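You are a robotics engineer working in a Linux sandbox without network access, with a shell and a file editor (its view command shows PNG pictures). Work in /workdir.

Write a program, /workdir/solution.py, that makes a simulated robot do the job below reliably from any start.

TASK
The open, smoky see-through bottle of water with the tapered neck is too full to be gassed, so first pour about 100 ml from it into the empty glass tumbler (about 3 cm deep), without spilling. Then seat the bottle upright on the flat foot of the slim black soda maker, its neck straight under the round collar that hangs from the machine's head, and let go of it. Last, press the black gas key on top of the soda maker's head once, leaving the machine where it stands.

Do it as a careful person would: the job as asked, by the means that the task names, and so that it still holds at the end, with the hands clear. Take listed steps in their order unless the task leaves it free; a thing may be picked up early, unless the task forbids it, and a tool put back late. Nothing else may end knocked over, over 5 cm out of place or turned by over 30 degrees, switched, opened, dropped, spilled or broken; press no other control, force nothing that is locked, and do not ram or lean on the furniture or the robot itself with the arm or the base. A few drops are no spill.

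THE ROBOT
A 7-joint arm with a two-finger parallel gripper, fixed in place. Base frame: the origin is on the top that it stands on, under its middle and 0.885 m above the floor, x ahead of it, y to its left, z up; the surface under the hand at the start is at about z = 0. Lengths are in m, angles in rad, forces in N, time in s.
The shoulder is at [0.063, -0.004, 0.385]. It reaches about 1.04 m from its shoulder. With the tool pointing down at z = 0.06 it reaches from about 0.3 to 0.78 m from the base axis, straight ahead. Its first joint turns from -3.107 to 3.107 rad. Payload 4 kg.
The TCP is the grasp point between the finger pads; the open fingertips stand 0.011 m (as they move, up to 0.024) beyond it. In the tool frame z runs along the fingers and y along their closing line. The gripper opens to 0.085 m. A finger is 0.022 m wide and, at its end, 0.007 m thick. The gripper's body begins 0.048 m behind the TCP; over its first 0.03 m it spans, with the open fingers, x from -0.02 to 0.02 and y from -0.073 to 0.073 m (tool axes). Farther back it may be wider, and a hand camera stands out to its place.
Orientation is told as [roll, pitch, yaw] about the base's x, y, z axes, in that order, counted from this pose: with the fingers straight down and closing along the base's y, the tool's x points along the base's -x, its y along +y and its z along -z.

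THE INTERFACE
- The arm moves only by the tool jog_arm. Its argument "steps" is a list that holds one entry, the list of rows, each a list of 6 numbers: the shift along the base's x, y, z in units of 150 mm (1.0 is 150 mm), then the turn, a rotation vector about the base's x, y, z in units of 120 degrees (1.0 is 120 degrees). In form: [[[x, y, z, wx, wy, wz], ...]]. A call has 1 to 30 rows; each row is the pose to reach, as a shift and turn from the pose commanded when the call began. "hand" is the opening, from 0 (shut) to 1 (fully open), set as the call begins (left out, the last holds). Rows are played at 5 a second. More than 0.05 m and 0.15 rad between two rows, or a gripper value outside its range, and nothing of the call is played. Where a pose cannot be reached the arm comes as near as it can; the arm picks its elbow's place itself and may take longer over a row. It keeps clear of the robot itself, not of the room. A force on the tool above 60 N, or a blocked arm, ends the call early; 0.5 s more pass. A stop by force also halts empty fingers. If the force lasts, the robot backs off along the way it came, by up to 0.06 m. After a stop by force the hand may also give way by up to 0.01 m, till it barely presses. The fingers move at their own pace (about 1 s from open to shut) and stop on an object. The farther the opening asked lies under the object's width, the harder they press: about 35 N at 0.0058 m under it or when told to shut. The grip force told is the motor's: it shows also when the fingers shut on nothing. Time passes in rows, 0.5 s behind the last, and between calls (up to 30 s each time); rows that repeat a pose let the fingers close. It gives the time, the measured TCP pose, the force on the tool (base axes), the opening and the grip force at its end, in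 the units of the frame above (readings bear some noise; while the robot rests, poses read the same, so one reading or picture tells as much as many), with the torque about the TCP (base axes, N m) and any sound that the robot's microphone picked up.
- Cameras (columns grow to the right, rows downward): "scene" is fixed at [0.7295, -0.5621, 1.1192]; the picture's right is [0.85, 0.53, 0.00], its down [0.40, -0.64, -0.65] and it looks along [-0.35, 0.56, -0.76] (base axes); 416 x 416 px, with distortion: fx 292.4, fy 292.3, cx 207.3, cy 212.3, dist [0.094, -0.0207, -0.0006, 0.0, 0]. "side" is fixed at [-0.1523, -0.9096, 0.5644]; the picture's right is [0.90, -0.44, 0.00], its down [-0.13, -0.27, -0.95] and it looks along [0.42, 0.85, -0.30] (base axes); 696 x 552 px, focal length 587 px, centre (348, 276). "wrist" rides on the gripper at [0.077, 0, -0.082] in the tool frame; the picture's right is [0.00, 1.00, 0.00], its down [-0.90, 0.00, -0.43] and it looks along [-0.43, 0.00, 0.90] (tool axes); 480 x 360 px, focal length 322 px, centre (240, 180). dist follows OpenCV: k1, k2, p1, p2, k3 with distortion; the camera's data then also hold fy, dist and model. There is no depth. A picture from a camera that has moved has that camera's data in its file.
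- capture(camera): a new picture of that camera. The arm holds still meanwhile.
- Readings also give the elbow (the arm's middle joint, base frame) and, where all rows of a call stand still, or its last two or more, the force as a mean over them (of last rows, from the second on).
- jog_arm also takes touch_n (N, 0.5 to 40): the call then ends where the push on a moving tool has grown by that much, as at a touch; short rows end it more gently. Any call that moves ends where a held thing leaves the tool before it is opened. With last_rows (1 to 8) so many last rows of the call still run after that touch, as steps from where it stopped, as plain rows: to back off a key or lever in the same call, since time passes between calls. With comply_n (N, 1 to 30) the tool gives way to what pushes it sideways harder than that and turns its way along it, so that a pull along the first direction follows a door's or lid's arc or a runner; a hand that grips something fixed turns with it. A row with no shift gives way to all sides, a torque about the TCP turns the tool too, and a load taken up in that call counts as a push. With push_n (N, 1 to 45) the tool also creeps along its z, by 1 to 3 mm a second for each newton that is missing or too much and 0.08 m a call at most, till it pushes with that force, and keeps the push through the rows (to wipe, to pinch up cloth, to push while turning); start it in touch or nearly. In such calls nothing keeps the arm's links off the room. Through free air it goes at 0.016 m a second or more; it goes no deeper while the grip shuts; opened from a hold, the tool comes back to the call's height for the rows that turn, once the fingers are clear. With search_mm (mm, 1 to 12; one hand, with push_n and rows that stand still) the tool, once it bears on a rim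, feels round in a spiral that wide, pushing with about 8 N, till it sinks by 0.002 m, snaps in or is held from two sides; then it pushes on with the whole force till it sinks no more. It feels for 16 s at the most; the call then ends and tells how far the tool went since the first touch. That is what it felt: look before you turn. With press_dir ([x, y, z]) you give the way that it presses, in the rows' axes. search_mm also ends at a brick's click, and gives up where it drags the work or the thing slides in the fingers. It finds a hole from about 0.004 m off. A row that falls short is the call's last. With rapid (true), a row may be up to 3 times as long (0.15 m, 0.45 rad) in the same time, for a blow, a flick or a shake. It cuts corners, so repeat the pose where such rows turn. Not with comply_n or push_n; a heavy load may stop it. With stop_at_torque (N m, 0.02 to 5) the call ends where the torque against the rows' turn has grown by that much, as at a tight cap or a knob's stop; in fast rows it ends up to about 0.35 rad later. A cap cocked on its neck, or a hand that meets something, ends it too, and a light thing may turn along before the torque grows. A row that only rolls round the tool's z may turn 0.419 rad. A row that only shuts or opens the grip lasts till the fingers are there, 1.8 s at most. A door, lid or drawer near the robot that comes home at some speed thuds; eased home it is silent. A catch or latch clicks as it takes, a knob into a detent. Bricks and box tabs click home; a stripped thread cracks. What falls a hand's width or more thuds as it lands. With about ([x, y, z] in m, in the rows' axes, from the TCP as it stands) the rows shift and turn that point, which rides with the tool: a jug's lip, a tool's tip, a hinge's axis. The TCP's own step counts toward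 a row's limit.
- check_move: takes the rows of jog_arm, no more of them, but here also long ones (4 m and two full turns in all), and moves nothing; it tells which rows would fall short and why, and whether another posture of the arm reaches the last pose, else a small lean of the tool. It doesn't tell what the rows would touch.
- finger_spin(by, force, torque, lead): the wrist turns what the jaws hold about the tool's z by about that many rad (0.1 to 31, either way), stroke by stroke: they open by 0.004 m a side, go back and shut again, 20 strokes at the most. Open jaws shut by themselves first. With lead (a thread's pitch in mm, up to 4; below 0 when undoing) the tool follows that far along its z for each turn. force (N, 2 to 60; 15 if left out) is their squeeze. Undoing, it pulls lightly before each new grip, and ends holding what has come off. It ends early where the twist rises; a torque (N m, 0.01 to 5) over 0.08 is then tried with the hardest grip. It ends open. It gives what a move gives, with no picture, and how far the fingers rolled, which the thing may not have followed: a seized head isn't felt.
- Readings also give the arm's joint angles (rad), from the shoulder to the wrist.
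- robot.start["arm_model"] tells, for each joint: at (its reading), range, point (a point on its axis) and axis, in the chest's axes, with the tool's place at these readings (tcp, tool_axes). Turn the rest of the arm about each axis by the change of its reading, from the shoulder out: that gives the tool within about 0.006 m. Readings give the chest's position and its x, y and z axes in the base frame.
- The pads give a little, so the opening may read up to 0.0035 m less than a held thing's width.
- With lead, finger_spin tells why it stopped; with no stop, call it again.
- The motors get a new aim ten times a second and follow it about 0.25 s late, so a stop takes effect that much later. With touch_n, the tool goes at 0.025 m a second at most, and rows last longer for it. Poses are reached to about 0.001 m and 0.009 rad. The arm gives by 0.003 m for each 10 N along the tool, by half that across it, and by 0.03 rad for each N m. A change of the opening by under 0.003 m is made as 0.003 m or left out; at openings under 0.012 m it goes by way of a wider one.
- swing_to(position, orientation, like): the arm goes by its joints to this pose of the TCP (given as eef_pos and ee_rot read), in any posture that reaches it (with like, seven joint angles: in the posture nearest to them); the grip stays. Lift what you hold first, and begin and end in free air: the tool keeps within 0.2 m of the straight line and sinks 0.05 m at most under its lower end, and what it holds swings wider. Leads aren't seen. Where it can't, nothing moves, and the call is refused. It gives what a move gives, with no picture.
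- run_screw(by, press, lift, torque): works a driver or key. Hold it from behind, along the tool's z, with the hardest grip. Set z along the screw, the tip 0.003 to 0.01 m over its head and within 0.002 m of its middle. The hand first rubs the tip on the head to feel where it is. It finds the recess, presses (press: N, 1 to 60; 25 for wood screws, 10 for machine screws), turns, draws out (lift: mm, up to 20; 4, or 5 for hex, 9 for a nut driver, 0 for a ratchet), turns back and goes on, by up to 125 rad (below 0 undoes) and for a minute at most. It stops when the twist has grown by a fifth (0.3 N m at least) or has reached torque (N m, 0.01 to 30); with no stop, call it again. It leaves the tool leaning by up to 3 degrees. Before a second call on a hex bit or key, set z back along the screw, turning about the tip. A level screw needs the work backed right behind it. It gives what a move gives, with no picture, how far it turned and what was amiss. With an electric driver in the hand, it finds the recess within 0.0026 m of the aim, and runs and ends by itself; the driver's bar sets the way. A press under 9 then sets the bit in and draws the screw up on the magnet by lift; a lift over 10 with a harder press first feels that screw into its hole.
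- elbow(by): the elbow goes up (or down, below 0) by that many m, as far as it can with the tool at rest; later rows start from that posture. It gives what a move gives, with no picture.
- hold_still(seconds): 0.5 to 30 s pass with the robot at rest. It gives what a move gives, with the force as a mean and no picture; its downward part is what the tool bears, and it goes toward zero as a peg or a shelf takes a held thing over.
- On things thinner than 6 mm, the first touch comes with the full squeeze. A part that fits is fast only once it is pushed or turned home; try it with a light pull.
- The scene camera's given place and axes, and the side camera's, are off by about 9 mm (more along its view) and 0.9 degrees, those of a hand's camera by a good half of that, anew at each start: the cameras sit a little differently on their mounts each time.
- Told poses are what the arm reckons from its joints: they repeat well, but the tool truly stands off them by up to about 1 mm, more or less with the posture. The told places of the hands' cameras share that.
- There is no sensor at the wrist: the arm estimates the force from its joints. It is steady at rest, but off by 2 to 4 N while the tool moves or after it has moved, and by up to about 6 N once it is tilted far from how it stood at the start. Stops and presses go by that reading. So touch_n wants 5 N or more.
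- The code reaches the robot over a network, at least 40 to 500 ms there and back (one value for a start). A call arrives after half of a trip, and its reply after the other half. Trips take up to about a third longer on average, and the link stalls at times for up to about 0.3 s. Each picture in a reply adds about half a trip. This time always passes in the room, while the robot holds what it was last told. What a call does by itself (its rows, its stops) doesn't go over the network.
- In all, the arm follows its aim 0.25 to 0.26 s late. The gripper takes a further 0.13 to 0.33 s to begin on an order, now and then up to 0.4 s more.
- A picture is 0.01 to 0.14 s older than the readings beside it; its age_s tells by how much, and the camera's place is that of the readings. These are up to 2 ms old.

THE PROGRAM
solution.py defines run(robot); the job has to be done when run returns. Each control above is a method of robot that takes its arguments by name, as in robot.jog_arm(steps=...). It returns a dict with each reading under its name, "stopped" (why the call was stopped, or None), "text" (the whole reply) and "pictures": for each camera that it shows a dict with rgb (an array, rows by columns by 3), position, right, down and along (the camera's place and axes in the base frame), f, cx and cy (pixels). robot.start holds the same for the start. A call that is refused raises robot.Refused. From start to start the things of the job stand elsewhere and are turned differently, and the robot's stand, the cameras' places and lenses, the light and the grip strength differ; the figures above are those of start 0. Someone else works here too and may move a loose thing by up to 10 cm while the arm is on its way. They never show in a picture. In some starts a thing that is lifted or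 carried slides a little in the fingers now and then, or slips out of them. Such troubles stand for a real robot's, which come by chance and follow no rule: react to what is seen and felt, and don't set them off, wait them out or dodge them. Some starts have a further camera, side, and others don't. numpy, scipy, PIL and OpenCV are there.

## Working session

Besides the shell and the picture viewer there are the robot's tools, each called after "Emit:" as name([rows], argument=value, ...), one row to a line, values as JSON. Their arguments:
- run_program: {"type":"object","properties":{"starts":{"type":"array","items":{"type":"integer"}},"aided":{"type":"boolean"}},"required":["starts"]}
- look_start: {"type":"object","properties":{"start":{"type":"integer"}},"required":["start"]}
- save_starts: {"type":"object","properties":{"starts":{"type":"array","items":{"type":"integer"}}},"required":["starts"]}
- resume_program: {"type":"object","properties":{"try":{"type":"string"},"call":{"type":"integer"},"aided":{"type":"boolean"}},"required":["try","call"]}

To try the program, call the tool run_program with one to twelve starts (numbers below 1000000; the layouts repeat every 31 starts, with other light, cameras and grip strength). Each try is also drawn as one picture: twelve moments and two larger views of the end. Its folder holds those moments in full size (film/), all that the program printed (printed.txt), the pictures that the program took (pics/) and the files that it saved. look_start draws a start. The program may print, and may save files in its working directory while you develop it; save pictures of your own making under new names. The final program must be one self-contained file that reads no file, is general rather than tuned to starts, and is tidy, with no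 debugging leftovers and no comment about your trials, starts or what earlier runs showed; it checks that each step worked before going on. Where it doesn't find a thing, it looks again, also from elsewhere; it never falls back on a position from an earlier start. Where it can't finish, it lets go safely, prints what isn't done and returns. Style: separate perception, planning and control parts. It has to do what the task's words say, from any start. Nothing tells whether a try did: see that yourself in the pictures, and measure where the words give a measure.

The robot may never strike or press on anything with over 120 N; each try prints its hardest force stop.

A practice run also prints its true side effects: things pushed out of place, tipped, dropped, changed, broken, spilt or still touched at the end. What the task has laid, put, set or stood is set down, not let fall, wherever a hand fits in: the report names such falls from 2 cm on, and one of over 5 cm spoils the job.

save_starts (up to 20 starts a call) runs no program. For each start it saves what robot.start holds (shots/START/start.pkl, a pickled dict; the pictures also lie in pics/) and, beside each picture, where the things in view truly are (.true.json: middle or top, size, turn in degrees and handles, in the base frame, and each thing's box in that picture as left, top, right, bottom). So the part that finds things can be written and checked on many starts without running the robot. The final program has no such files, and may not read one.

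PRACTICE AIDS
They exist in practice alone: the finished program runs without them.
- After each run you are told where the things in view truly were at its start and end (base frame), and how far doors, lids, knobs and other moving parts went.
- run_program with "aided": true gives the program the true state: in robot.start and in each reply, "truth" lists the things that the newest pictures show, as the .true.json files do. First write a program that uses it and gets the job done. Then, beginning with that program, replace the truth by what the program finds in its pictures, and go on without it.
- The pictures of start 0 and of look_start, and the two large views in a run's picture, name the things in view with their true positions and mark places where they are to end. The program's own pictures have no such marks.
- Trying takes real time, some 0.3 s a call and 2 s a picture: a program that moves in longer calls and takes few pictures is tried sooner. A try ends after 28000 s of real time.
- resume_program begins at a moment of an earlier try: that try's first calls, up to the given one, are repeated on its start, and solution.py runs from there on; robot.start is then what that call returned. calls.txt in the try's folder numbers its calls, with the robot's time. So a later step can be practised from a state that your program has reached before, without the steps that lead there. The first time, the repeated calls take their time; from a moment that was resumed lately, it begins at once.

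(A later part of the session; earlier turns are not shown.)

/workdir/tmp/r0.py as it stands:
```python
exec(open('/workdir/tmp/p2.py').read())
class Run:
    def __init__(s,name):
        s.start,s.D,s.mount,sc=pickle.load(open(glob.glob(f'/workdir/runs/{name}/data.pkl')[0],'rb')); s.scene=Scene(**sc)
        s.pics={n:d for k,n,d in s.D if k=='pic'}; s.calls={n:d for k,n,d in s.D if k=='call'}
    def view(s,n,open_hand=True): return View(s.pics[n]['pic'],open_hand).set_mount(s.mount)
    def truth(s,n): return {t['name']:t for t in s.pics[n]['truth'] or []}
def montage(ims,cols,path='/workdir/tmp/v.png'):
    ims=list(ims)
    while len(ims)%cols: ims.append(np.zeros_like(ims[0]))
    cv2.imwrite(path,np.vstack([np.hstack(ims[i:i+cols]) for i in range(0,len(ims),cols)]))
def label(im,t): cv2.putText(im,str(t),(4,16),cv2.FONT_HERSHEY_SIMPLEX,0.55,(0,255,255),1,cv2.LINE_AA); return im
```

```bash
cd /workdir; python tmp/B.py '022*' | cut -c1-220 | head -90; sed -n 1,400p runs/022_start53/log.txt | grep -vE "swing|rows|water_level|calibrate" | cut -c1-170 | sed -n 18,70p
```

```text
== 022_start101  end  315.1 
     38.9  #16 bottle err 3.7 fs
   levels [0.118, 0.0943] poured [96] in hand [[69, 98]] grasps 3 swings 26 bottle err max 3.7 held min 0.58 seat off 2.0 maker err 1.8
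== 022_start103  end  260.7 
     39.0  #17 bottle err 6.0 fs
   levels [0.118, 0.0928] poured [103] in hand [[76, 102]] grasps 3 swings 18 bottle err max 6.0 held min 0.64 seat off 2.2 maker err 1.9
== 022_start52  end  396.4 
     35.7  survey again
     82.1  #38 bottle err 4.0 fs
   levels [0.1174, 0.0932] poured [99] in hand [[86, 100]] grasps 3 swings 40 bottle err max 4.0 held min 0.61 seat off 1.4 maker err 1.7
== 022_start53 Not done: pouring the water, seating the bottle, pressing the gas key (there is no free way for the bottle). end  672.1 
     43.4  #18 bottle err 14.8 fs
     73.6  #30 bottle NOT located s0.54 [0.275, 0.532, 0.111]
     75.7  #32 bottle err 16.6 fs
     81.1  #34 bottle NOT located s0.46 [0.275, 0.532, 0.111]
     84.5  #36 bottle err 18.4 fs
     90.5  #38 bottle NOT located s0.50 [0.275, 0.532, 0.111]
     93.9  #40 bottle err 14.5 fs
    100.3  #42 bottle NOT located s0.28 [0.275, 0.532, 0.111]
    102.3  #44 bottle err 17.7 fs
    108.0  #46 bottle err 4.8 fs
    115.1  #49 bottle NOT located s0.46 [0.275, 0.532, 0.111]
    118.5  #51 bottle err 18.3 fs
    125.3  #53 bottle NOT located s0.32 [0.275, 0.532, 0.111]
    127.8  #55 bottle err 17.4 fs
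    133.5  #57 bottle NOT located s0.44 [0.275, 0.532, 0.111]
    135.9  #59 bottle err 15.6 fs
    141.3  #61 bottle NOT located s0.38 [0.275, 0.532, 0.111]
    144.5  #63 bottle NOT located s0.52 [0.275, 0.532, 0.111]
    144.5 ! look_at Trouble no free way to that pose
    144.5  survey again
    190.0  #83 bottle NOT located s0.26 [0.275, 0.532, 0.111]
    190.0 ! look_at Trouble no free way to that pose
    192.3  #85 bottle NOT located s0.34 [0.275, 0.532, 0.111]
    192.3 ! look_at Trouble no free way to that pose
    210.2  #90 bottle NOT located s0.14 [0.275, 0.532, 0.111]
    232.2  #98 bottle NOT located s0.29 [0.275, 0.532, 0.111]
    232.2  survey again
    259.8 ! look_at Trouble no free way to that pose
    259.8  survey again
    305.7  #130 bottle NOT located s0.42 [0.275, 0.532, 0.111]
    310.2  #132 bottle NOT located s0.36 [0.275, 0.532, 0.111]
    313.0  #134 bottle NOT located s0.26 [0.275, 0.532, 0.111]
    313.0 ! look_at Trouble no free way to that pose
    313.0 ! look_at Trouble no free way to that pose
    313.0 ! _search Trouble the bottle was not found standing on the table
    313.0 ! line_up Trouble the bottle was not found standing on the table
    316.8  #136 bottle err 23.7 fs
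    336.5  #142 bottle NOT located s0.22 [0.275, 0.532, 0.111]
    338.7  #144 bottle err 22.0 fs
    345.5  #146 bottle NOT located s0.36 [0.275, 0.532, 0.111]
    349.1  #148 bottle err 22.9 fs
    357.8  #150 bottle NOT located s0.32 [0.275, 0.532, 0.111]
    361.1  #152 bottle NOT located s0.54 [0.275, 0.532, 0.111]
    361.1 ! look_at Trouble no free way to that pose
    361.1  survey again
    412.0  #175 bottle NOT located s0.48 [0.275, 0.532, 0.111]
    416.2  #177 bottle NOT located s0.34 [0.275, 0.532, 0.111]
    419.6  #179 bottle err 20.7 fs
    428.2  #182 bottle err 6.2 fs
    435.4  #184 bottle NOT located s0.40 [0.275, 0.532, 0.111]
    438.7  #186 bottle err 22.2 fs
    444.6  #188 bottle NOT located s0.52 [0.275, 0.532, 0.111]
    447.8  #190 bottle err 20.5 fs
    455.5  #192 bottle NOT located s0.36 [0.275, 0.532, 0.111]
    458.6  #194 bottle NOT located s0.54 [0.275, 0.532, 0.111]
    458.6 ! look_at Trouble no free way to that pose
    458.6  survey again
    486.8  survey again
    540.3  #226 bottle err 19.5 fs
    556.1  #231 bottle NOT located s0.46 [0.275, 0.532, 0.111]
    559.5  #233 bottle err 20.0 fs
    565.5  #235 bottle NOT located s0.26 [0.275, 0.532, 0.111]
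    567.8  #237 bottle NOT located s0.52 [0.275, 0.532, 0.111]
    567.8 ! look_at Trouble no free way to that pose
    567.8  survey again
    616.5  #257 bottle NOT located s0.56 [0.275, 0.532, 0.111]
    616.5 ! look_at Trouble no free way to that pose
    620.4  #259 bottle err 16.7 fs
    628.0  #262 bottle NOT located s0.32 [0.275, 0.532, 0.111]
    630.4  #264 bottle err 19.4 fs
    636.9  #266 bottle err 13.5 fs
    639.7  #268 bottle NOT located s0.51 [0.275, 0.532, 0.111]
    644.1  #271 bottle err 21.2 fs
    651.2  #273 bottle NOT located s0.54 [0.275, 0.532, 0.111]
    653.7  #275 bottle err 22.0 fs
    659.6  #277 bottle NOT located s0.56 [0.275, 0.532, 0.111]
    662.1  #279 bottle err 20.0 fs
    668.5  #281 bottle NOT located s0.56 [0.275, 0.532, 0.111]
    672.1  #283 bottle err 15.6 fs
  43.4            < look_at  =  cpu 0.2
  43.4                < fit_outline bottle_outline [0.286, 0.536]  = ([0.29, 0.5313], 0.4400) cpu 0.1
  43.4              < search_near bottle_outline [0.272, 0.536] 0.0210  = ([0.29, 0.5313], 0.4400) cpu 0.1
  43.4                < find_standing  [0.2678, 0.5455] 0.0935  = [0.268, 0.545] cpu 0.4
  43.4              < find_standing  [0.272, 0.536] None  = [0.268, 0.545] cpu 0.6
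  43.4            < locate_bottle    = True cpu 0.7
  43.4        > find_tumbler  
  43.4          > _search  tumbler tumbler_candidates close_view locate_tumbler 
  43.4            < tumbler_candidates   = ([0.278, -0.01], [0.084, 0.888], [0.148, 0.886]) cpu 1.3
  43.4            > look_at  tumbler tumbler_outline [0.278, -0.01] 0.0800 <(24,)> (55, 68) (0.3000, 0.3600) 
  51.6              . #21 picture wrist  soda bottle [0.275, 0.532, 0.111]  tumbler [0.282, -0.011, 0.046] 
  51.6            < look_at  =  cpu 0.2
  51.6              < fit_outline tumbler_outline [0.278, -0.01] line=True = ([0.2826, -0.0145], 1.0000) cpu 0.0
  51.6            < locate_tumbler    = True cpu 0.0
  51.6  > attempt  pour 2 
  51.6    > pour  
  51.6      > line_up  pour_goals longest=0.1000
  51.6        < plan  Goals(325, 6.7)  = Carry([0.268, 0.545, 0.015, 2.3562]->[0.2577, 0.1029, 0.015, 3.351] cost 15.5) cpu 1.7
  51.6        < plan  Goals(500, 8.1)  = Carry([0.268, 0.545, 0.015, 2.3562]->[0.2338, 0.0951, 0.015, 3.5586] cost 13.7) cpu 0.6
  51.6        > face_bottle  Carry([0.268, 0.545, 0.015, 2.3562]->[0.2338, 0.0951, 0.015, 3.5586] cost 13.7) 
  51.6          > come_before  [0.167, 1.2378, -0.7002, 1.4397, -0.3844, 0.8982, 2.1057] 
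  51.6            > rise  
  73.6            > look_ahead  
  73.6              . #30 picture wrist  soda bottle [0.275, 0.532, 0.111]  tumbler [0.282, -0.011, 0.046] 
  73.6                  < fit_outline bottle_outline [0.282, 0.524]  = ([0.2775, 0.5283], 0.5400) cpu 0.0
  73.6                < search_near bottle_outline [0.268, 0.545] 0.0210  = ([0.2775, 0.5283], 0.5400) cpu 0.1
  73.6                < find_standing  [0.268, 0.545] 0.0940  = None cpu 0.3
  73.6              < locate_bottle    = False cpu 0.4
  73.6              > rise  
  73.6              > find_bottle  
  73.6                > _search  bottle bottle_candidates close_view locate_bottle 
  73.6                  > look_at  bottle bottle_outline [0.268, 0.545] 0.1100 <(24,)> (42, 52) (0.3300, 0.3800) 
  75.7                    . #32 picture wrist  soda bottle [0.275, 0.532, 0.111]  tumbler [0.282, -0.011, 0.046] 
  75.7                  < look_at  =  cpu 0.2
  75.7                      < fit_outline bottle_outline [0.268, 0.524]  = ([0.2728, 0.5289], 0.4800) cpu 0.0
  75.7                    < search_near bottle_outline [0.268, 0.545] 0.0210  = ([0.2728, 0.5289], 0.4800) cpu 0.1
  75.7                    < find_standing  [0.268, 0.545] 0.0940  = [0.2628, 0.5433] cpu 0.4
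  75.7                  < locate_bottle    = True cpu 0.4
  75.7            < look_ahead  = False cpu 1.1
  75.7        < face_bottle  = False cpu 1.4
  75.7        < plan  Goals(325, 6.1)  = Carry([0.2628, 0.5433, 0.015, 2.2689]->[0.2952, 0.1048, 0.015, 3.0369] cost 15.6) cpu 1.9
  75.7        < plan  Goals(500, 7.3)  = Carry([0.2628, 0.5433, 0.015, 2.3562]->[0.2455, 0.0996, 0.015, 3.5015] cost 12.5) cpu 0.8
  75.7        > face_bottle  Carry([0.2628, 0.5433, 0.015, 2.3562]->[0.2455, 0.0996, 0.015, 3.5015] cost 12.5) 
  75.7          > come_before  [0.1476, 1.2473, -0.7372, 1.4613, -0.3441, 0.8726, 2.0793] 
  75.7            > rise  
  81.1            > look_ahead  
  81.1              . #34 picture wrist  soda bottle [0.275, 0.532, 0.111]  tumbler [0.282, -0.011, 0.046] 
  81.1                  < fit_outline bottle_outline [0.2698, 0.5223]  = ([0.2763, 0.5288], 0.4600) cpu 0.0
  81.1                < search_near bottle_outline [0.2628, 0.5433] 0.0210  = ([0.2763, 0.5288], 0.4600) cpu 0.1
  81.1                < find_standing  [0.2628, 0.5433] 0.0939  = None cpu 0.4
  81.1              < locate_bottle    = False cpu 0.4
  81.1              > rise  
  81.1              > find_bottle  
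```

```bash
cd /workdir && wc -l src/*.py && cat src/c_see2.py
```

```text
   67 src/a_head.py
  124 src/b_shapes.py
  300 src/c_see.py
  138 src/c_see2.py
  107 src/c_see3.py
  533 src/d_plan.py
   80 src/e_motion.py
  203 src/f_look.py
  389 src/g_job.py
 1941 total
# The bottle close up: its see-through wall shows as a faint, sharp edge against anything,
# and its water as bluer than what lies around it.

def colour_steps(view, points, normals, sigma, shifts=(0.0,)):
    """The change of the logarithm of each colour outward across an outline, and so many pixels beyond it."""
    uv = view.project(points)
    across = unit(view.project(points + 1e-4 * normals) - uv)
    return [np.stack([sample(channel, uv + (shift + 1.5 * sigma) * across)
                      - sample(channel, uv + (shift - 1.5 * sigma) * across)
                      for channel in view.log_colours(sigma)], -1) for shift in shifts]


def mean_shown(view, values, points, used):
    used = used & view.shows(points)
    return (values * used).sum(1) / (used.sum(1) + 0.1 * used.shape[1])


def glass_scores(view, outline, sigma, contrast, strictness):
    """How much there is an edge of that contrast on each outline, and none just outside of it."""
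    points, normals, used = outline
    millimetre = 0.001 * view.focal[0] / np.linalg.norm(points.mean((0, 1)) - view.eye)
    shifts = np.r_[0.0, 3.3 * sigma + millimetre * np.arange(3)]
    edge, *beyond = np.linalg.norm(colour_steps(view, points, normals, sigma, shifts), axis=-1)
    values = np.minimum(edge / contrast, 1) - strictness * np.minimum(np.max(beyond, 0) / 0.15, 1)
    return mean_shown(view, values, points, used)


def water_scores(view, outline, sigma):
    """How much each outline bounds water."""
    points, normals, used = outline
    steps, = colour_steps(view, points, normals, sigma)
    warmer = np.clip((steps[..., 0] - steps[..., 2]) / 0.15, -0.3, 1)
    return mean_shown(view, (warmer + np.minimum(np.linalg.norm(steps, axis=-1) / 0.3, 1)) / 2, points, used)


def glass_outline(eyes, lowest):
    """The flanks and the shoulder of the bottle in its own frame, for each place of the camera in that frame."""
    body = np.linspace(lowest, SHOULDER_HEIGHT - 0.001, int((SHOULDER_HEIGHT - lowest) / 0.009) + 5)
    z = np.r_[body, np.linspace(SHOULDER_HEIGHT + 0.001, 0.187, 12), np.linspace(0.193, 0.219, 6)]
    flanks = side_outline(np.zeros((len(eyes), 2)), eyes.T[..., None], z, bottle_radius(z) - 0.0002, bottle_slope(z))
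    share = np.linspace(0.15, 0.85, 5)[:, None]
    outward = np.hstack([unit((flanks[0][:, k - 1, None] * (1 - share) + flanks[0][:, k, None] * share) * [1, 1, 0])
                         for k in (len(body), len(body) + len(z))])
    shoulder = SHOULDER_HEIGHT * UP + (BODY_RADIUS - 0.0002) * outward
    return joined(flanks, (shoulder, sight_normals(shoulder, np.cross(UP, outward), outward, eyes[:, None]),
                           np.ones(outward.shape[:2], bool)))


def shore_scores(view, places, levels, sigma, sides=(180, 0)):
    """How much the water's far (180) and near (0) shore show at these places and levels."""
    return np.mean([water_scores(view, circle_outline(places, view.eye, bottle_radius(levels) - BOTTLE_WALL, levels,
                                                      side + np.linspace(-60, 60, 27)), sigma) for side in sides], 0)


def best_guess(scores, guesses, step, sigmas):
    """Climbs from a grid of guesses to the best score, on ever sharper pictures."""
    rng = np.random.default_rng(0)
    for sigma, keep, size in zip(sigmas, (60, 40, 20, 10), (1.0, 0.7, 0.4, 0.25)):
        best = guesses[np.argsort(-scores(guesses, sigma))[:keep]]
        scatter = rng.normal(0, size * np.array(step), (30 * keep, len(step)))
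        guesses = np.vstack([best, np.repeat(best, 30, 0) + scatter])
    final = scores(guesses, sigmas[-1])
    return guesses[np.argmax(final)], final.max()


def find_standing(view, near, level):
    """The place of the bottle within 0.03 m of `near` even before dark things, or None. The level may be None."""
    def shores(places, sigma):
        return shore_scores(view, places, np.full(len(places), level), sigma)

    def scores(places, sigma):
        bases = np.c_[places, np.zeros(len(places))]
        points, normals, used = glass_outline(view.eye - bases, 0.06)
        inner = BODY_RADIUS - BOTTLE_WALL
        flanks = side_outline(places, view.eye, np.linspace(0.008, 0.07, 10), inner, 0.0)
        bottom = circle_outline(places, view.eye, inner, 0.0035, np.linspace(-65, 65, 14))
        return (glass_scores(view, (points + bases[:, None], normals, used), sigma, 0.1, 0.75)
                + water_scores(view, flanks, sigma) + water_scores(view, bottom, sigma)
                + (0.0 if level is None else shores(places, sigma))) / 4

    shifts = np.arange(-0.03, 0.0301, 0.0015)
    place, score = best_guess(scores, near + np.array(list(itertools.product(shifts, shifts))), [0.001, 0.001],
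                              (2.0, 1.5, 1.0, 1.0))
    if level is None:
        level = water_level([(view, place)])
        return None if level is None else find_standing(view, place, level)
    return place if score > 0.36 and shores(place[None], 1.0)[0] > 0.45 else None


def find_held(view, height, level):
    """How the bottle has shifted (ahead, left, up, lean ahead, lean left) at the TCP, and the score of that.

    The view's frame is that of the bottle as it is thought to be held. For a tilted bottle the level is None.
    """
    def scores(shifts, sigma):
        axes = turn(np.c_[-shifts[:, 4], shifts[:, 3], np.zeros(len(shifts))])
        bases, back = shifts[:, :3] + height * (UP - axes[:, :, 2]), axes.transpose(0, 2, 1)
        points, normals, used = glass_outline(((view.eye - bases)[:, None] @ axes)[:, 0], 0.106)
        score = glass_scores(view, (points @ back + bases[:, None], normals @ back, used), sigma, 0.2, 0.5)
        if level is not None:
            surface = bases + level * axes[:, :, 2]
            score += 0.35 * shore_scores(view, surface, surface[:, 2], sigma, sides=(180,))
        unmoved = np.exp(-0.5 * ((shifts / [0.003, 0.002, 0.002, 0.03, 0.01]) ** 2).sum(1))
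        return score + 0.04 * unmoved - 0.02 * ((shifts / [0.015, 0.001, 0.03, 0.12, 0.01]) ** 2).sum(1)

    shifts = itertools.product(np.arange(-0.018, 0.0241, 0.003), [0.0], np.arange(-0.039, 0.0091, 0.0015),
                               np.arange(-0.4, 0.401, 0.02), [0.0])
    return best_guess(scores, np.array(list(shifts)), [0.001, 0.0005, 0.001, 0.012, 0.005], (3.0, 2.0, 1.2, 1.2))


def water_level(sightings, sides=(180, 0)):
    """The water's level from views of the upright bottle, each with the bottle's place; None if unclear."""
    levels = np.arange(0.045, 0.19, 0.00025)
    scores = np.mean([shore_scores(view, np.tile(xy, (len(levels), 1)), levels, 1.2, sides)
                      for view, xy in sightings], 0)
    scores = ndimage.gaussian_filter1d(scores, 1.5)
    peak = np.maximum(scores - 0.8 * scores.max(), 0)
    if scores.max() < 0.38 or np.ptp(levels[peak > 0]) > 0.016:
        return None
    return np.average(levels, weights=peak)


def rim_missing(view, place, solids, base, axes):
    """Whether the tumbler's rim fails to show within 0.008 m of its place, beside a bottle with that base and axes."""
    points, _, used = (part[0] for part in tumbler_outline(place[None], view.eye))
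    x, y, z = ((view.eye + np.linspace(0, 1, 60)[:, None, None] * (points - view.eye) - base) @ axes).T
    used &= view.shows(points, solids) & ~((np.hypot(x, y) < bottle_radius(z) + 0.0015) & (z < BOTTLE_HEIGHT)).any(1)
    if used.sum() < 8:
        return False
    shifts = np.array(list(itertools.product(np.arange(-0.008, 0.0081, 0.001), repeat=2)))
    points, normals, _ = (part[:, used] for part in tumbler_outline(place + shifts, view.eye))
    light = np.log(view.grey)
    inside, *line, outside = (sample(light, view.project(points + across * normals))
                              for across in (-0.003, -0.0005, 0.0, 0.0005, 0.003))
    score = np.clip((np.minimum(inside, outside) - np.min(line, 0)) / 0.2, 0, 1).mean(1).max()
    return score < np.interp(used.sum(), [8, 24], [0.75, 0.55])
```

```bash
cd /workdir && cat src/f_look.py && cat tmp/r0.py tmp/log.py tmp/B.py tmp/r1.py
```

```text
# ---------------------------------------------------------------------------
# Control: looking
# ---------------------------------------------------------------------------

# Rounds of high views, as (azimuth, pitch, roll) of the tool in degrees.
SURVEYS = [[(65, 68, 0), (65, 33, 0), (38, 40, 20), (15, 68, 0), (10, 33, 0), (-40, 68, 0)],
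           [(-85, 60, 0), (-35, 35, 0), (-10, 55, -25), (40, 68, 0), (50, 50, -25), (100, 55, 0)],
           [(135, 55, 0), (100, 30, 0), (25, 50, 0), (-70, 35, 0), (-130, 55, 0)]]
ALL_ROUND = rad(np.arange(-180.0, 180.0, 15.0))


class Looker:
    """Moves the open hand's camera about and keeps the scene up to date."""

    def __init__(self, driver, rng):
        self.driver, self.rng, self.scene = driver, rng, Scene()
        self.pictures, self.mount, self.rounds = [], None, 0
        self.overview, self.sightings, self.level = [], [], None
        self.tumbler_doubted, self.false_alarms = False, 0

    def view(self):
        self.pictures.append(self.driver.picture())
        return View(self.pictures[-1]).set_mount(self.mount)

    def calibrate(self):
        self.mount = calibrate_mount(self.pictures[:12], self.mount)

    def survey(self):
        """Takes a new round of views from high over everything."""
        driver, pictures = self.driver, []
        space = Space(driver.arm, UNSEEN_SOLIDS if self.scene.station is None else self.scene.solids_but())
        for azimuth, pitch, roll in rad(SURVEYS[self.rounds % len(SURVEYS)]):
            out = np.array([0.0, 0.04, 0.08, 0.12])
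            position = [0.06, 0.0, 0.56] + (0.66 - 0.27 * pitch + out)[:, None] * heading(azimuth)
            try:
                route, _ = route_to_any(space, driver.q, position, tool_axes(azimuth + 0 * out, pitch, roll),
                                        self.rng, 5 * out)
            except Trouble:
                continue
            driver.swing(route)
            pictures.append(driver.picture())
        self.rounds += 1
        self.pictures += pictures
        self.calibrate()
        self.overview = [View(picture).set_mount(self.mount) for picture in pictures]

    def look_at(self, name, outline, pose, height, azimuths, dips, distances, doubtful=()):
        """A view of a thing's supposed pose, from where little of its outline is hidden."""
        driver = self.driver
        position, axes = camera_poses(on_table(pose, height), azimuths, rad(dips), distances)
        others, hidden = self.scene.solids_but(name) + STAND_SOLIDS + BASE_COLUMN, []
        for eye in position + axes @ CAMERA_PLACE:
            points = outline(pose[None], eye)[0][0]
            sight = eye + np.linspace(0.0, 0.98, 25)[:, None, None] * (points - eye)
            hidden.append((distance_to(others, sight) < 0.003).any(0).mean())
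        space = Space(driver.arm, self.scene.solids_but() + list(doubtful))
        route, _ = route_to_any(space, driver.q, position, axes, self.rng,
                                5 * np.array(hidden) + self.rng.normal(0, 0.1, len(hidden)))
        driver.swing(route)
        return self.view()

    def find_all(self):
        views = []
        for _ in SURVEYS:
            self.survey()
            views += self.overview
            pose = find_station(views)
            if pose is not None:
                break
        else:
            raise Trouble("the soda maker was not found")
        self.scene = Scene(pose, pose, placed(CANISTER_BAY, pose)[:2])
        for find in (self.find_bottle, self.find_tumbler):
            self.overview = views
            find()

    def _search(self, name, candidates, close_view, locate):
        """Looks closely at the likely places of a loose thing; first where it stood last, then all over."""
        last = getattr(self.scene, name)
        for attempt in range(4):
            if attempt == 0 and last is not None:
                places = [last]
            else:
                if attempt:
                    self.survey()
                places = candidates(self.overview, self.scene.solids_but(name) + unfit_ground(self.scene.station))
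            for place in places:
                for _ in range(2):
                    setattr(self.scene, name, place)
                    try:
                        view = close_view(place)
                    except Trouble:
                        break
                    if locate(view):
                        return
                    seen = candidates([view], self.scene.solids_but(name) + unfit_ground(self.scene.station))
                    if not seen:
                        break
                    place = seen[0]
            setattr(self.scene, name, last)
        raise Trouble(f"the {name} was not found standing on the table")

    def find_bottle(self):
        def close_view(place):
            return self.look_at("bottle", bottle_outline, place, 0.11, ALL_ROUND, (42, 52), (0.33, 0.38),
                                [post(place, 0.12, (0.0, 0.2))])
        self._search("bottle", bottle_candidates, close_view, self.locate_bottle)

    def find_tumbler(self):
        def close_view(place):
            return self.look_at("tumbler", tumbler_outline, place, 0.08, ALL_ROUND, (55, 68), (0.3, 0.36),
                                [post(self.scene.bottle, 0.1, (0.0, 0.2))])
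        before = self.scene.tumbler
        self._search("tumbler", tumbler_candidates, close_view, self.locate_tumbler)
        if before is not None:
            self.false_alarms = self.false_alarms + 1 if np.linalg.norm(self.scene.tumbler - before) < 0.006 else 0
        self.tumbler_doubted = False

    def locate_bottle(self, view):
        """Refines the bottle's place in a close view. Tells whether it is there."""
        scene = self.scene
        view = view.relative_to(scene.ground(scene.bottle) * UP, np.eye(3))
        place, share = search_near([view], bottle_outline, scene.bottle,
                                   scene.solids_but("bottle", "tumbler", "maker"), 0.021)
        if share < 0.7:
            place = find_standing(view, scene.bottle, self.level)
        if place is None:
            return False
        sightings = self.sightings[-2:] + [(view, place)]
        level = water_level(sightings) or self.level
        if level is not None:
            scene.bottle, self.sightings, self.level = place, sightings, level
        return level is not None

    def locate_tumbler(self, view):
        """Refines the tumbler's place in a close view. Tells whether it is there."""
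        place, share = fit_outline([view], tumbler_outline, self.scene.tumbler, self.scene.solids_but("tumbler"),
                                   line=True)
        if share < 0.55:
            return False
        self.scene.tumbler = place
        return True

    def check_tumbler(self, view, bottle_base, bottle_axes):
        """Notes a doubt if the view should show the tumbler beside the bottle, but doesn't."""
        near = np.linalg.norm(view.eye[:2] - self.scene.tumbler) < 0.35
        if near and self.false_alarms < 2:
            self.tumbler_doubted |= rim_missing(view, self.scene.tumbler, self.scene.solids_but("tumbler", "bottle"),
                                                bottle_base, bottle_axes)

    def maker_in_place(self, view):
        """Whether the soda maker's foot, with the bottle on it, shows where it was."""
        scene = self.scene
        maker, share = fit_outline([view], soda_maker_outline, scene.maker, scene.solids_but("maker"),
                                   reaches=(6, 3, 2))
        return share > 0.5 and np.linalg.norm(maker[:2] - scene.maker[:2]) < 0.004

    def find_maker(self):
        """Refines the poses of the soda maker and the canister beside it in close views."""
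        scene, views = self.scene, []
        for dips in ((40, 46, 52), (58, 64, 70), (35, 45, 55, 65)):
            try:
                views.append(self.look_at("maker", soda_maker_outline, scene.maker, 0.13,
                                          scene.maker[2] + rad(np.arange(0, 26, 5)), dips, (0.38, 0.44, 0.5)))
            except Trouble:
                continue
            maker, share = fit_outline(views, soda_maker_outline, scene.maker, scene.solids_but("maker"))
            if share < 0.55:
                maker, share = search_near(views, soda_maker_outline, scene.maker, scene.solids_but("maker"), 0.1)
            if share >= 0.55:
                break
        else:
            raise Trouble("the soda maker was not found from close by")
        scene.maker = maker
        for distance in (0.007, 0.11):
            canister, share = search_near(views, canister_outline, scene.canister, scene.solids_but("canister"),
                                          distance)
            if share > 0.5:
                scene.canister = canister
                return

    def forget_water(self):
        self.sightings, self.level = [], None

    def held_view(self):
        return View(self.driver.picture(), open_hand=False).set_mount(self.mount)

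    def held_shift(self, grip):
        """How the bottle has shifted from this grip, or None if it isn't seen. Checks the tumbler as well."""
        view, (base, axes) = self.held_view(), grip.frame(self.driver.tcp, self.driver.axes)
        shift, score = find_held(view.relative_to(base, axes), grip.height, self.level if axes[2, 2] > 0.99 else None)
        self.check_tumbler(view, base, axes)
        return shift if score > 0.38 else None

    def held_level(self, grip):
        """The water's level in the upright bottle in hand, to be compared within one hold; None if unclear."""
        view = self.held_view().relative_to(*grip.frame(self.driver.tcp, self.driver.axes))
        shift, _ = find_held(view, grip.height, None)
        if np.abs(shift[:3]).max() > 0.005:
            return None
        return water_level([(view.relative_to(shift[2] * UP, np.eye(3)), shift[:2])], sides=(180,))


exec(open('/workdir/tmp/p2.py').read())
class Run:
    def __init__(s,name):
        s.start,s.D,s.mount,sc=pickle.load(open(glob.glob(f'/workdir/runs/{name}/data.pkl')[0],'rb')); s.scene=Scene(**sc)
        s.pics={n:d for k,n,d in s.D if k=='pic'}; s.calls={n:d for k,n,d in s.D if k=='call'}
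    def view(s,n,open_hand=True): return View(s.pics[n]['pic'],open_hand).set_mount(s.mount)
    def truth(s,n): return {t['name']:t for t in s.pics[n]['truth'] or []}
def montage(ims,cols,path='/workdir/tmp/v.png'):
    ims=list(ims)
    while len(ims)%cols: ims.append(np.zeros_like(ims[0]))
    cv2.imwrite(path,np.vstack([np.hstack(ims[i:i+cols]) for i in range(0,len(ims),cols)]))
def label(im,t): cv2.putText(im,str(t),(4,16),cv2.FONT_HERSHEY_SIMPLEX,0.55,(0,255,255),1,cv2.LINE_AA); return im


# ---- dev logging (not part of the final program)
import pickle, time, traceback, functools
_LOG = open("log.txt", "w")
_DATA = []
_STATE = dict(depth=0, clock=0.0, truth=None)
np.set_printoptions(precision=4, suppress=True, linewidth=200)


def _log(*a):
    print("%6.1f" % _STATE["clock"], "  " * _STATE["depth"], *a, file=_LOG, flush=True)


def _short(v):
    if isinstance(v, np.ndarray):
        return str(np.round(v, 4).tolist()) if v.size <= 7 else f"<{v.shape}>"
    if isinstance(v, (tuple, list)):
        return "(" + ", ".join(_short(x) for x in v[:4]) + ")"
    if isinstance(v, Grip):
        return "Grip(%.4f %.1f %.4f)" % (v.height, np.degrees(v.pitch), v.ahead)
    if isinstance(v, Goals):
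        return "Goals(%d, %.1f)" % (len(v.places), (v.risks + v.costs).min())
    if isinstance(v, Carry):
        return f"Carry({'here ' if v.before is None else ''}{_short(v.places[0])}->{_short(v.places[-1])} cost {v.cost:.1f})"
    if isinstance(v, (float, np.floating)):
        return "%.4f" % v
    if callable(v):
        return getattr(v, "__name__", "?")
    if isinstance(v, (View, Job, Looker, Driver, Space, Scene)):
        return ""
    return str(v)[:80]


def _wrap(owner, name, enter=True):
    f = owner[name] if isinstance(owner, dict) else getattr(owner, name)

    @functools.wraps(f)
    def g(*a, **k):
        args = " ".join(_short(x) for x in a if not isinstance(x, list)) + " " + " ".join(f"{n}={_short(x)}" for n, x in k.items())
        if enter:
            _log(">", name, args)
        _STATE["depth"] += 1
        t = time.process_time()
        try:
            r = f(*a, **k)
        except Exception as e:
            _STATE["depth"] -= 1
            _log("!", name, type(e).__name__, e)
            if not isinstance(e, Trouble):
                _log(traceback.format_exc())
            raise
        _STATE["depth"] -= 1
        if r is not None or not enter:
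            _log("<", name, "" if enter else args, "=", _short(r), "cpu %.1f" % (time.process_time() - t))
        return r
    if isinstance(owner, dict):
        owner[name] = g
    else:
        setattr(owner, name, g)


for _c in (Job, Handler, Looker):
    for _n, _f in list(vars(_c).items()):
        if callable(_f) and not _n.startswith("__") and _n not in ("view", "held_view", "move", "move_checked", "standing_place", "check_tumbler", "forget_water"):
            _wrap(_c, _n, _n not in ("plan", "held_shift", "held_level", "check_grip", "locate_bottle", "locate_tumbler", "maker_in_place"))
for _n in ("find_station", "water_level", "search_near", "fit_outline", "bottle_candidates", "tumbler_candidates", "calibrate_mount", "find_standing", "find_held", "rim_missing"):
    _wrap(globals(), _n, False)


def _truth(reply):
    t = reply.get("truth")
    if not t:
        return None
    return t


_call0, _picture0 = Driver._call, Driver.picture


def _call(self, control, **arguments):
    stop = _call0(self, control, **arguments)
    r = self.reading
    _STATE["clock"] = r["clock"]
    _STATE["calls"] = _STATE.get("calls", 0) + 1
    opts = {k: v for k, v in arguments.items() if k not in ("steps", "position", "orientation", "like")}
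    _log(". #%d" % _STATE["calls"], "swing" if "like" in arguments else "rows %d" % len(arguments["steps"][0]) if "steps" in arguments else "", opts or "",
         "tcp", _short(self.tcp), "F", np.round(r["contact_force"], 1).tolist(), "op %.4f" % r["opening"], "STOP " + str(stop)[:90] if stop else "",
         "gf %.0f" % r["grip_force"], "HEARD " + str(r.get("heard")) if r.get("heard") else "")
    _DATA.append(("call", _STATE["calls"], {k: v for k, v in r.items() if k != "pictures"}))
    return stop


def _picture(self, camera="wrist"):
    reply = self.robot.capture(camera=camera)
    _STATE["calls"] = _STATE.get("calls", 0) + 1
    pic = reply["pictures"][camera]
    truth = reply.get("truth")
    _DATA.append(("pic", _STATE["calls"], dict(pic=pic, tcp=self.tcp, axes=self.axes, truth=truth, camera=camera, grip=getattr(_STATE.get("job"), "grip", None).__dict__ if getattr(_STATE.get("job"), "grip", None) else None)))
    note = ""
    if truth:
        for t in (truth if isinstance(truth, list) else []):
            if t.get("name") in ("soda bottle", "tumbler"):
                note += f" {t['name']} {t.get('centre')} {t.get('tilt') or ''}"
    _log(". #%d picture" % _STATE["calls"], camera, note)
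    return pic


Driver._call, Driver.picture = _call, _picture
_init0 = Job.__init__


def _init(self, robot):
    _init0(self, robot)
    _STATE["job"] = self


Job.__init__ = _init
_run0 = run


def run(robot):
    try:
        _run0(robot)
    except Exception:
        _log(traceback.format_exc())
        print(traceback.format_exc()[-400:])
    finally:
        job = _STATE.get("job")
        _log("scene", job.scene)
        pickle.dump((robot.start, _DATA, job.looker.mount, dict(vars(job.scene))), open("data.pkl", "wb"))
"""brief summary of runs: events and perception errors against the truth"""
exec(open('/workdir/tmp/r0.py').read())
import re,os
for pat in sys.argv[1:]:
  for d in sorted(glob.glob('/workdir/runs/'+pat)):
    name=os.path.basename(d); R=Run(name); L=open(d+'/log.txt').read().split('\n')
    print('==',name,open(d+'/printed.txt').read().strip()[:300],'end %s'%L[-2][:7])
    n=None; errs=[]; lv=[]; grasps=0; minsc=[]; est=None; swings=0; hl=[]; HL=[]
    for line in L:
        m=re.search(r'#(\d+) picture',line)
        if m: n=int(m.group(1))
        swings+=' swing ' in line
        m=re.search(r'< (search_near bottle_outline|find_standing).*= \(\[ *([-0-9.]+), ([-0-9.]+)\], ([-0-9.]+)\)',line)
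        if m: est=np.array([float(m.group(2)),float(m.group(3))]); how=m.group(1)[0]+m.group(4)[:4]
        m=re.search(r'< find_standing.*= \[ *([-0-9.]+), ([-0-9.]+)\]',line)
        if m: est=np.array([float(m.group(1)),float(m.group(2))]); how='fs'
        if '< locate_bottle' in line:
            T=R.truth(n).get('soda bottle')
            if 'False' in line: print('  ',line[:7],'#%d bottle NOT located'%n,how,T and T['centre'])
            elif T:
                e=np.linalg.norm(est-T['centre'][:2])*1000; errs.append(e)
                if e>3.2: print('  ',line[:7],'#%d bottle err %.1f'%(n,e),how)
        m=re.search(r'< water_level .*= ([0-9.]+)',line)
        if m and 'sides' in line: hl.append(float(m.group(1)))
        elif m and (not lv or abs(lv[-1]-float(m.group(1)))>0.004): lv.append(float(m.group(1)))
        elif m: lv[-1]=float(m.group(1))
        if '< held_level' in line and 'None' in line: print(line)
        if '> pour_portions' in line and hl: HL.append(hl); hl=[]
        m=re.search(r'< find_held +([0-9.]+) (\S+) += \(\[(.*)\], ([-0-9.]+)\)',line)
        if m:
            s=np.array(eval(m.group(3))); minsc.append(float(m.group(4))); p=R.pics[n]; g=Grip(**p['grip']); T=R.truth(n).get('soda bottle'); note=''
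            if T:
                base,axes=g.frame(p['tcp'],p['axes']); ax=turn([-s[4],s[3],0]); c=s[:3]+g.height*(UP-ax[:,2])+0.111*ax[:,2]
                e=(c-(np.array(T['centre'])-base)@axes)*1000; dt=np.degrees(np.arccos(min(1,(axes@ax[:,2])[2])))-T['tilt']
                if np.abs(e).max()>3 or abs(dt)>3: note='ERR %s %.0fdeg'%(np.round(e,1),dt)
            if note or (np.abs(s[[0,2,3]])>[0.0025,0.0025,0.052]).any(): print('  ',line[:7],'#%d shift'%n,np.round(s[[0,2]]*1000,1),'%.1fdeg'%np.degrees(s[3]),m.group(4)[:4],note)
        grasps+='> grasp' in line
        if re.search(r'! (check_grip|grasp|look_at|_search|survey|move|tilt|line_up|find_maker)|rim_missing.*True|maker_in_place.*False|locate_tumbler.*False|Traceback',line) or ('STOP' in line and "'touch_n': 6.0" not in line) or ('HEARD' in line and 'touch_n\': 26' not in line): print('  ',re.sub(' +',' ',line)[:190])
        if '> survey' in line and float(line[:7])>1: print('  ',line[:7],'survey again')
    T={}
    for k in sorted(R.pics):
        t=R.truth(k).get('tumbler')
        if t and 'tumbler' in T and t['centre']!=T['tumbler']['centre']: print('   #%d tumbler moved'%k,T['tumbler']['centre'],t['centre'])
        T.update(R.truth(k))
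    fin=''
    if 'soda maker stand' in T: fin='seat off %.1f maker err %.1f'%(1000*np.linalg.norm(np.subtract(T['soda bottle']['centre'][:2],T['soda maker stand']['top'][:2])),1000*np.linalg.norm(R.scene.maker[:2]-T['soda maker stand']['top'][:2]))
    print('   levels',lv,'poured',[round(water_volume(lv[0])-water_volume(l)) for l in lv[1:]],'in hand',[[round((h[0]-x)*4072) for x in h[1:]] for h in HL+[hl]],'grasps',grasps,'swings',swings,'bottle err max %.1f'%max(errs or [0]),'held min %.2f'%min(minsc or [0]),fin)
exec(open('/workdir/tmp/r0.py').read())
ims=[]
for a in sys.argv[2:]:
    run,n=a.split(':'); R=Run(run); n=int(n); ims.append(label(up(R.view(n),1,0.55),a))
montage(ims,int(sys.argv[1]))
```

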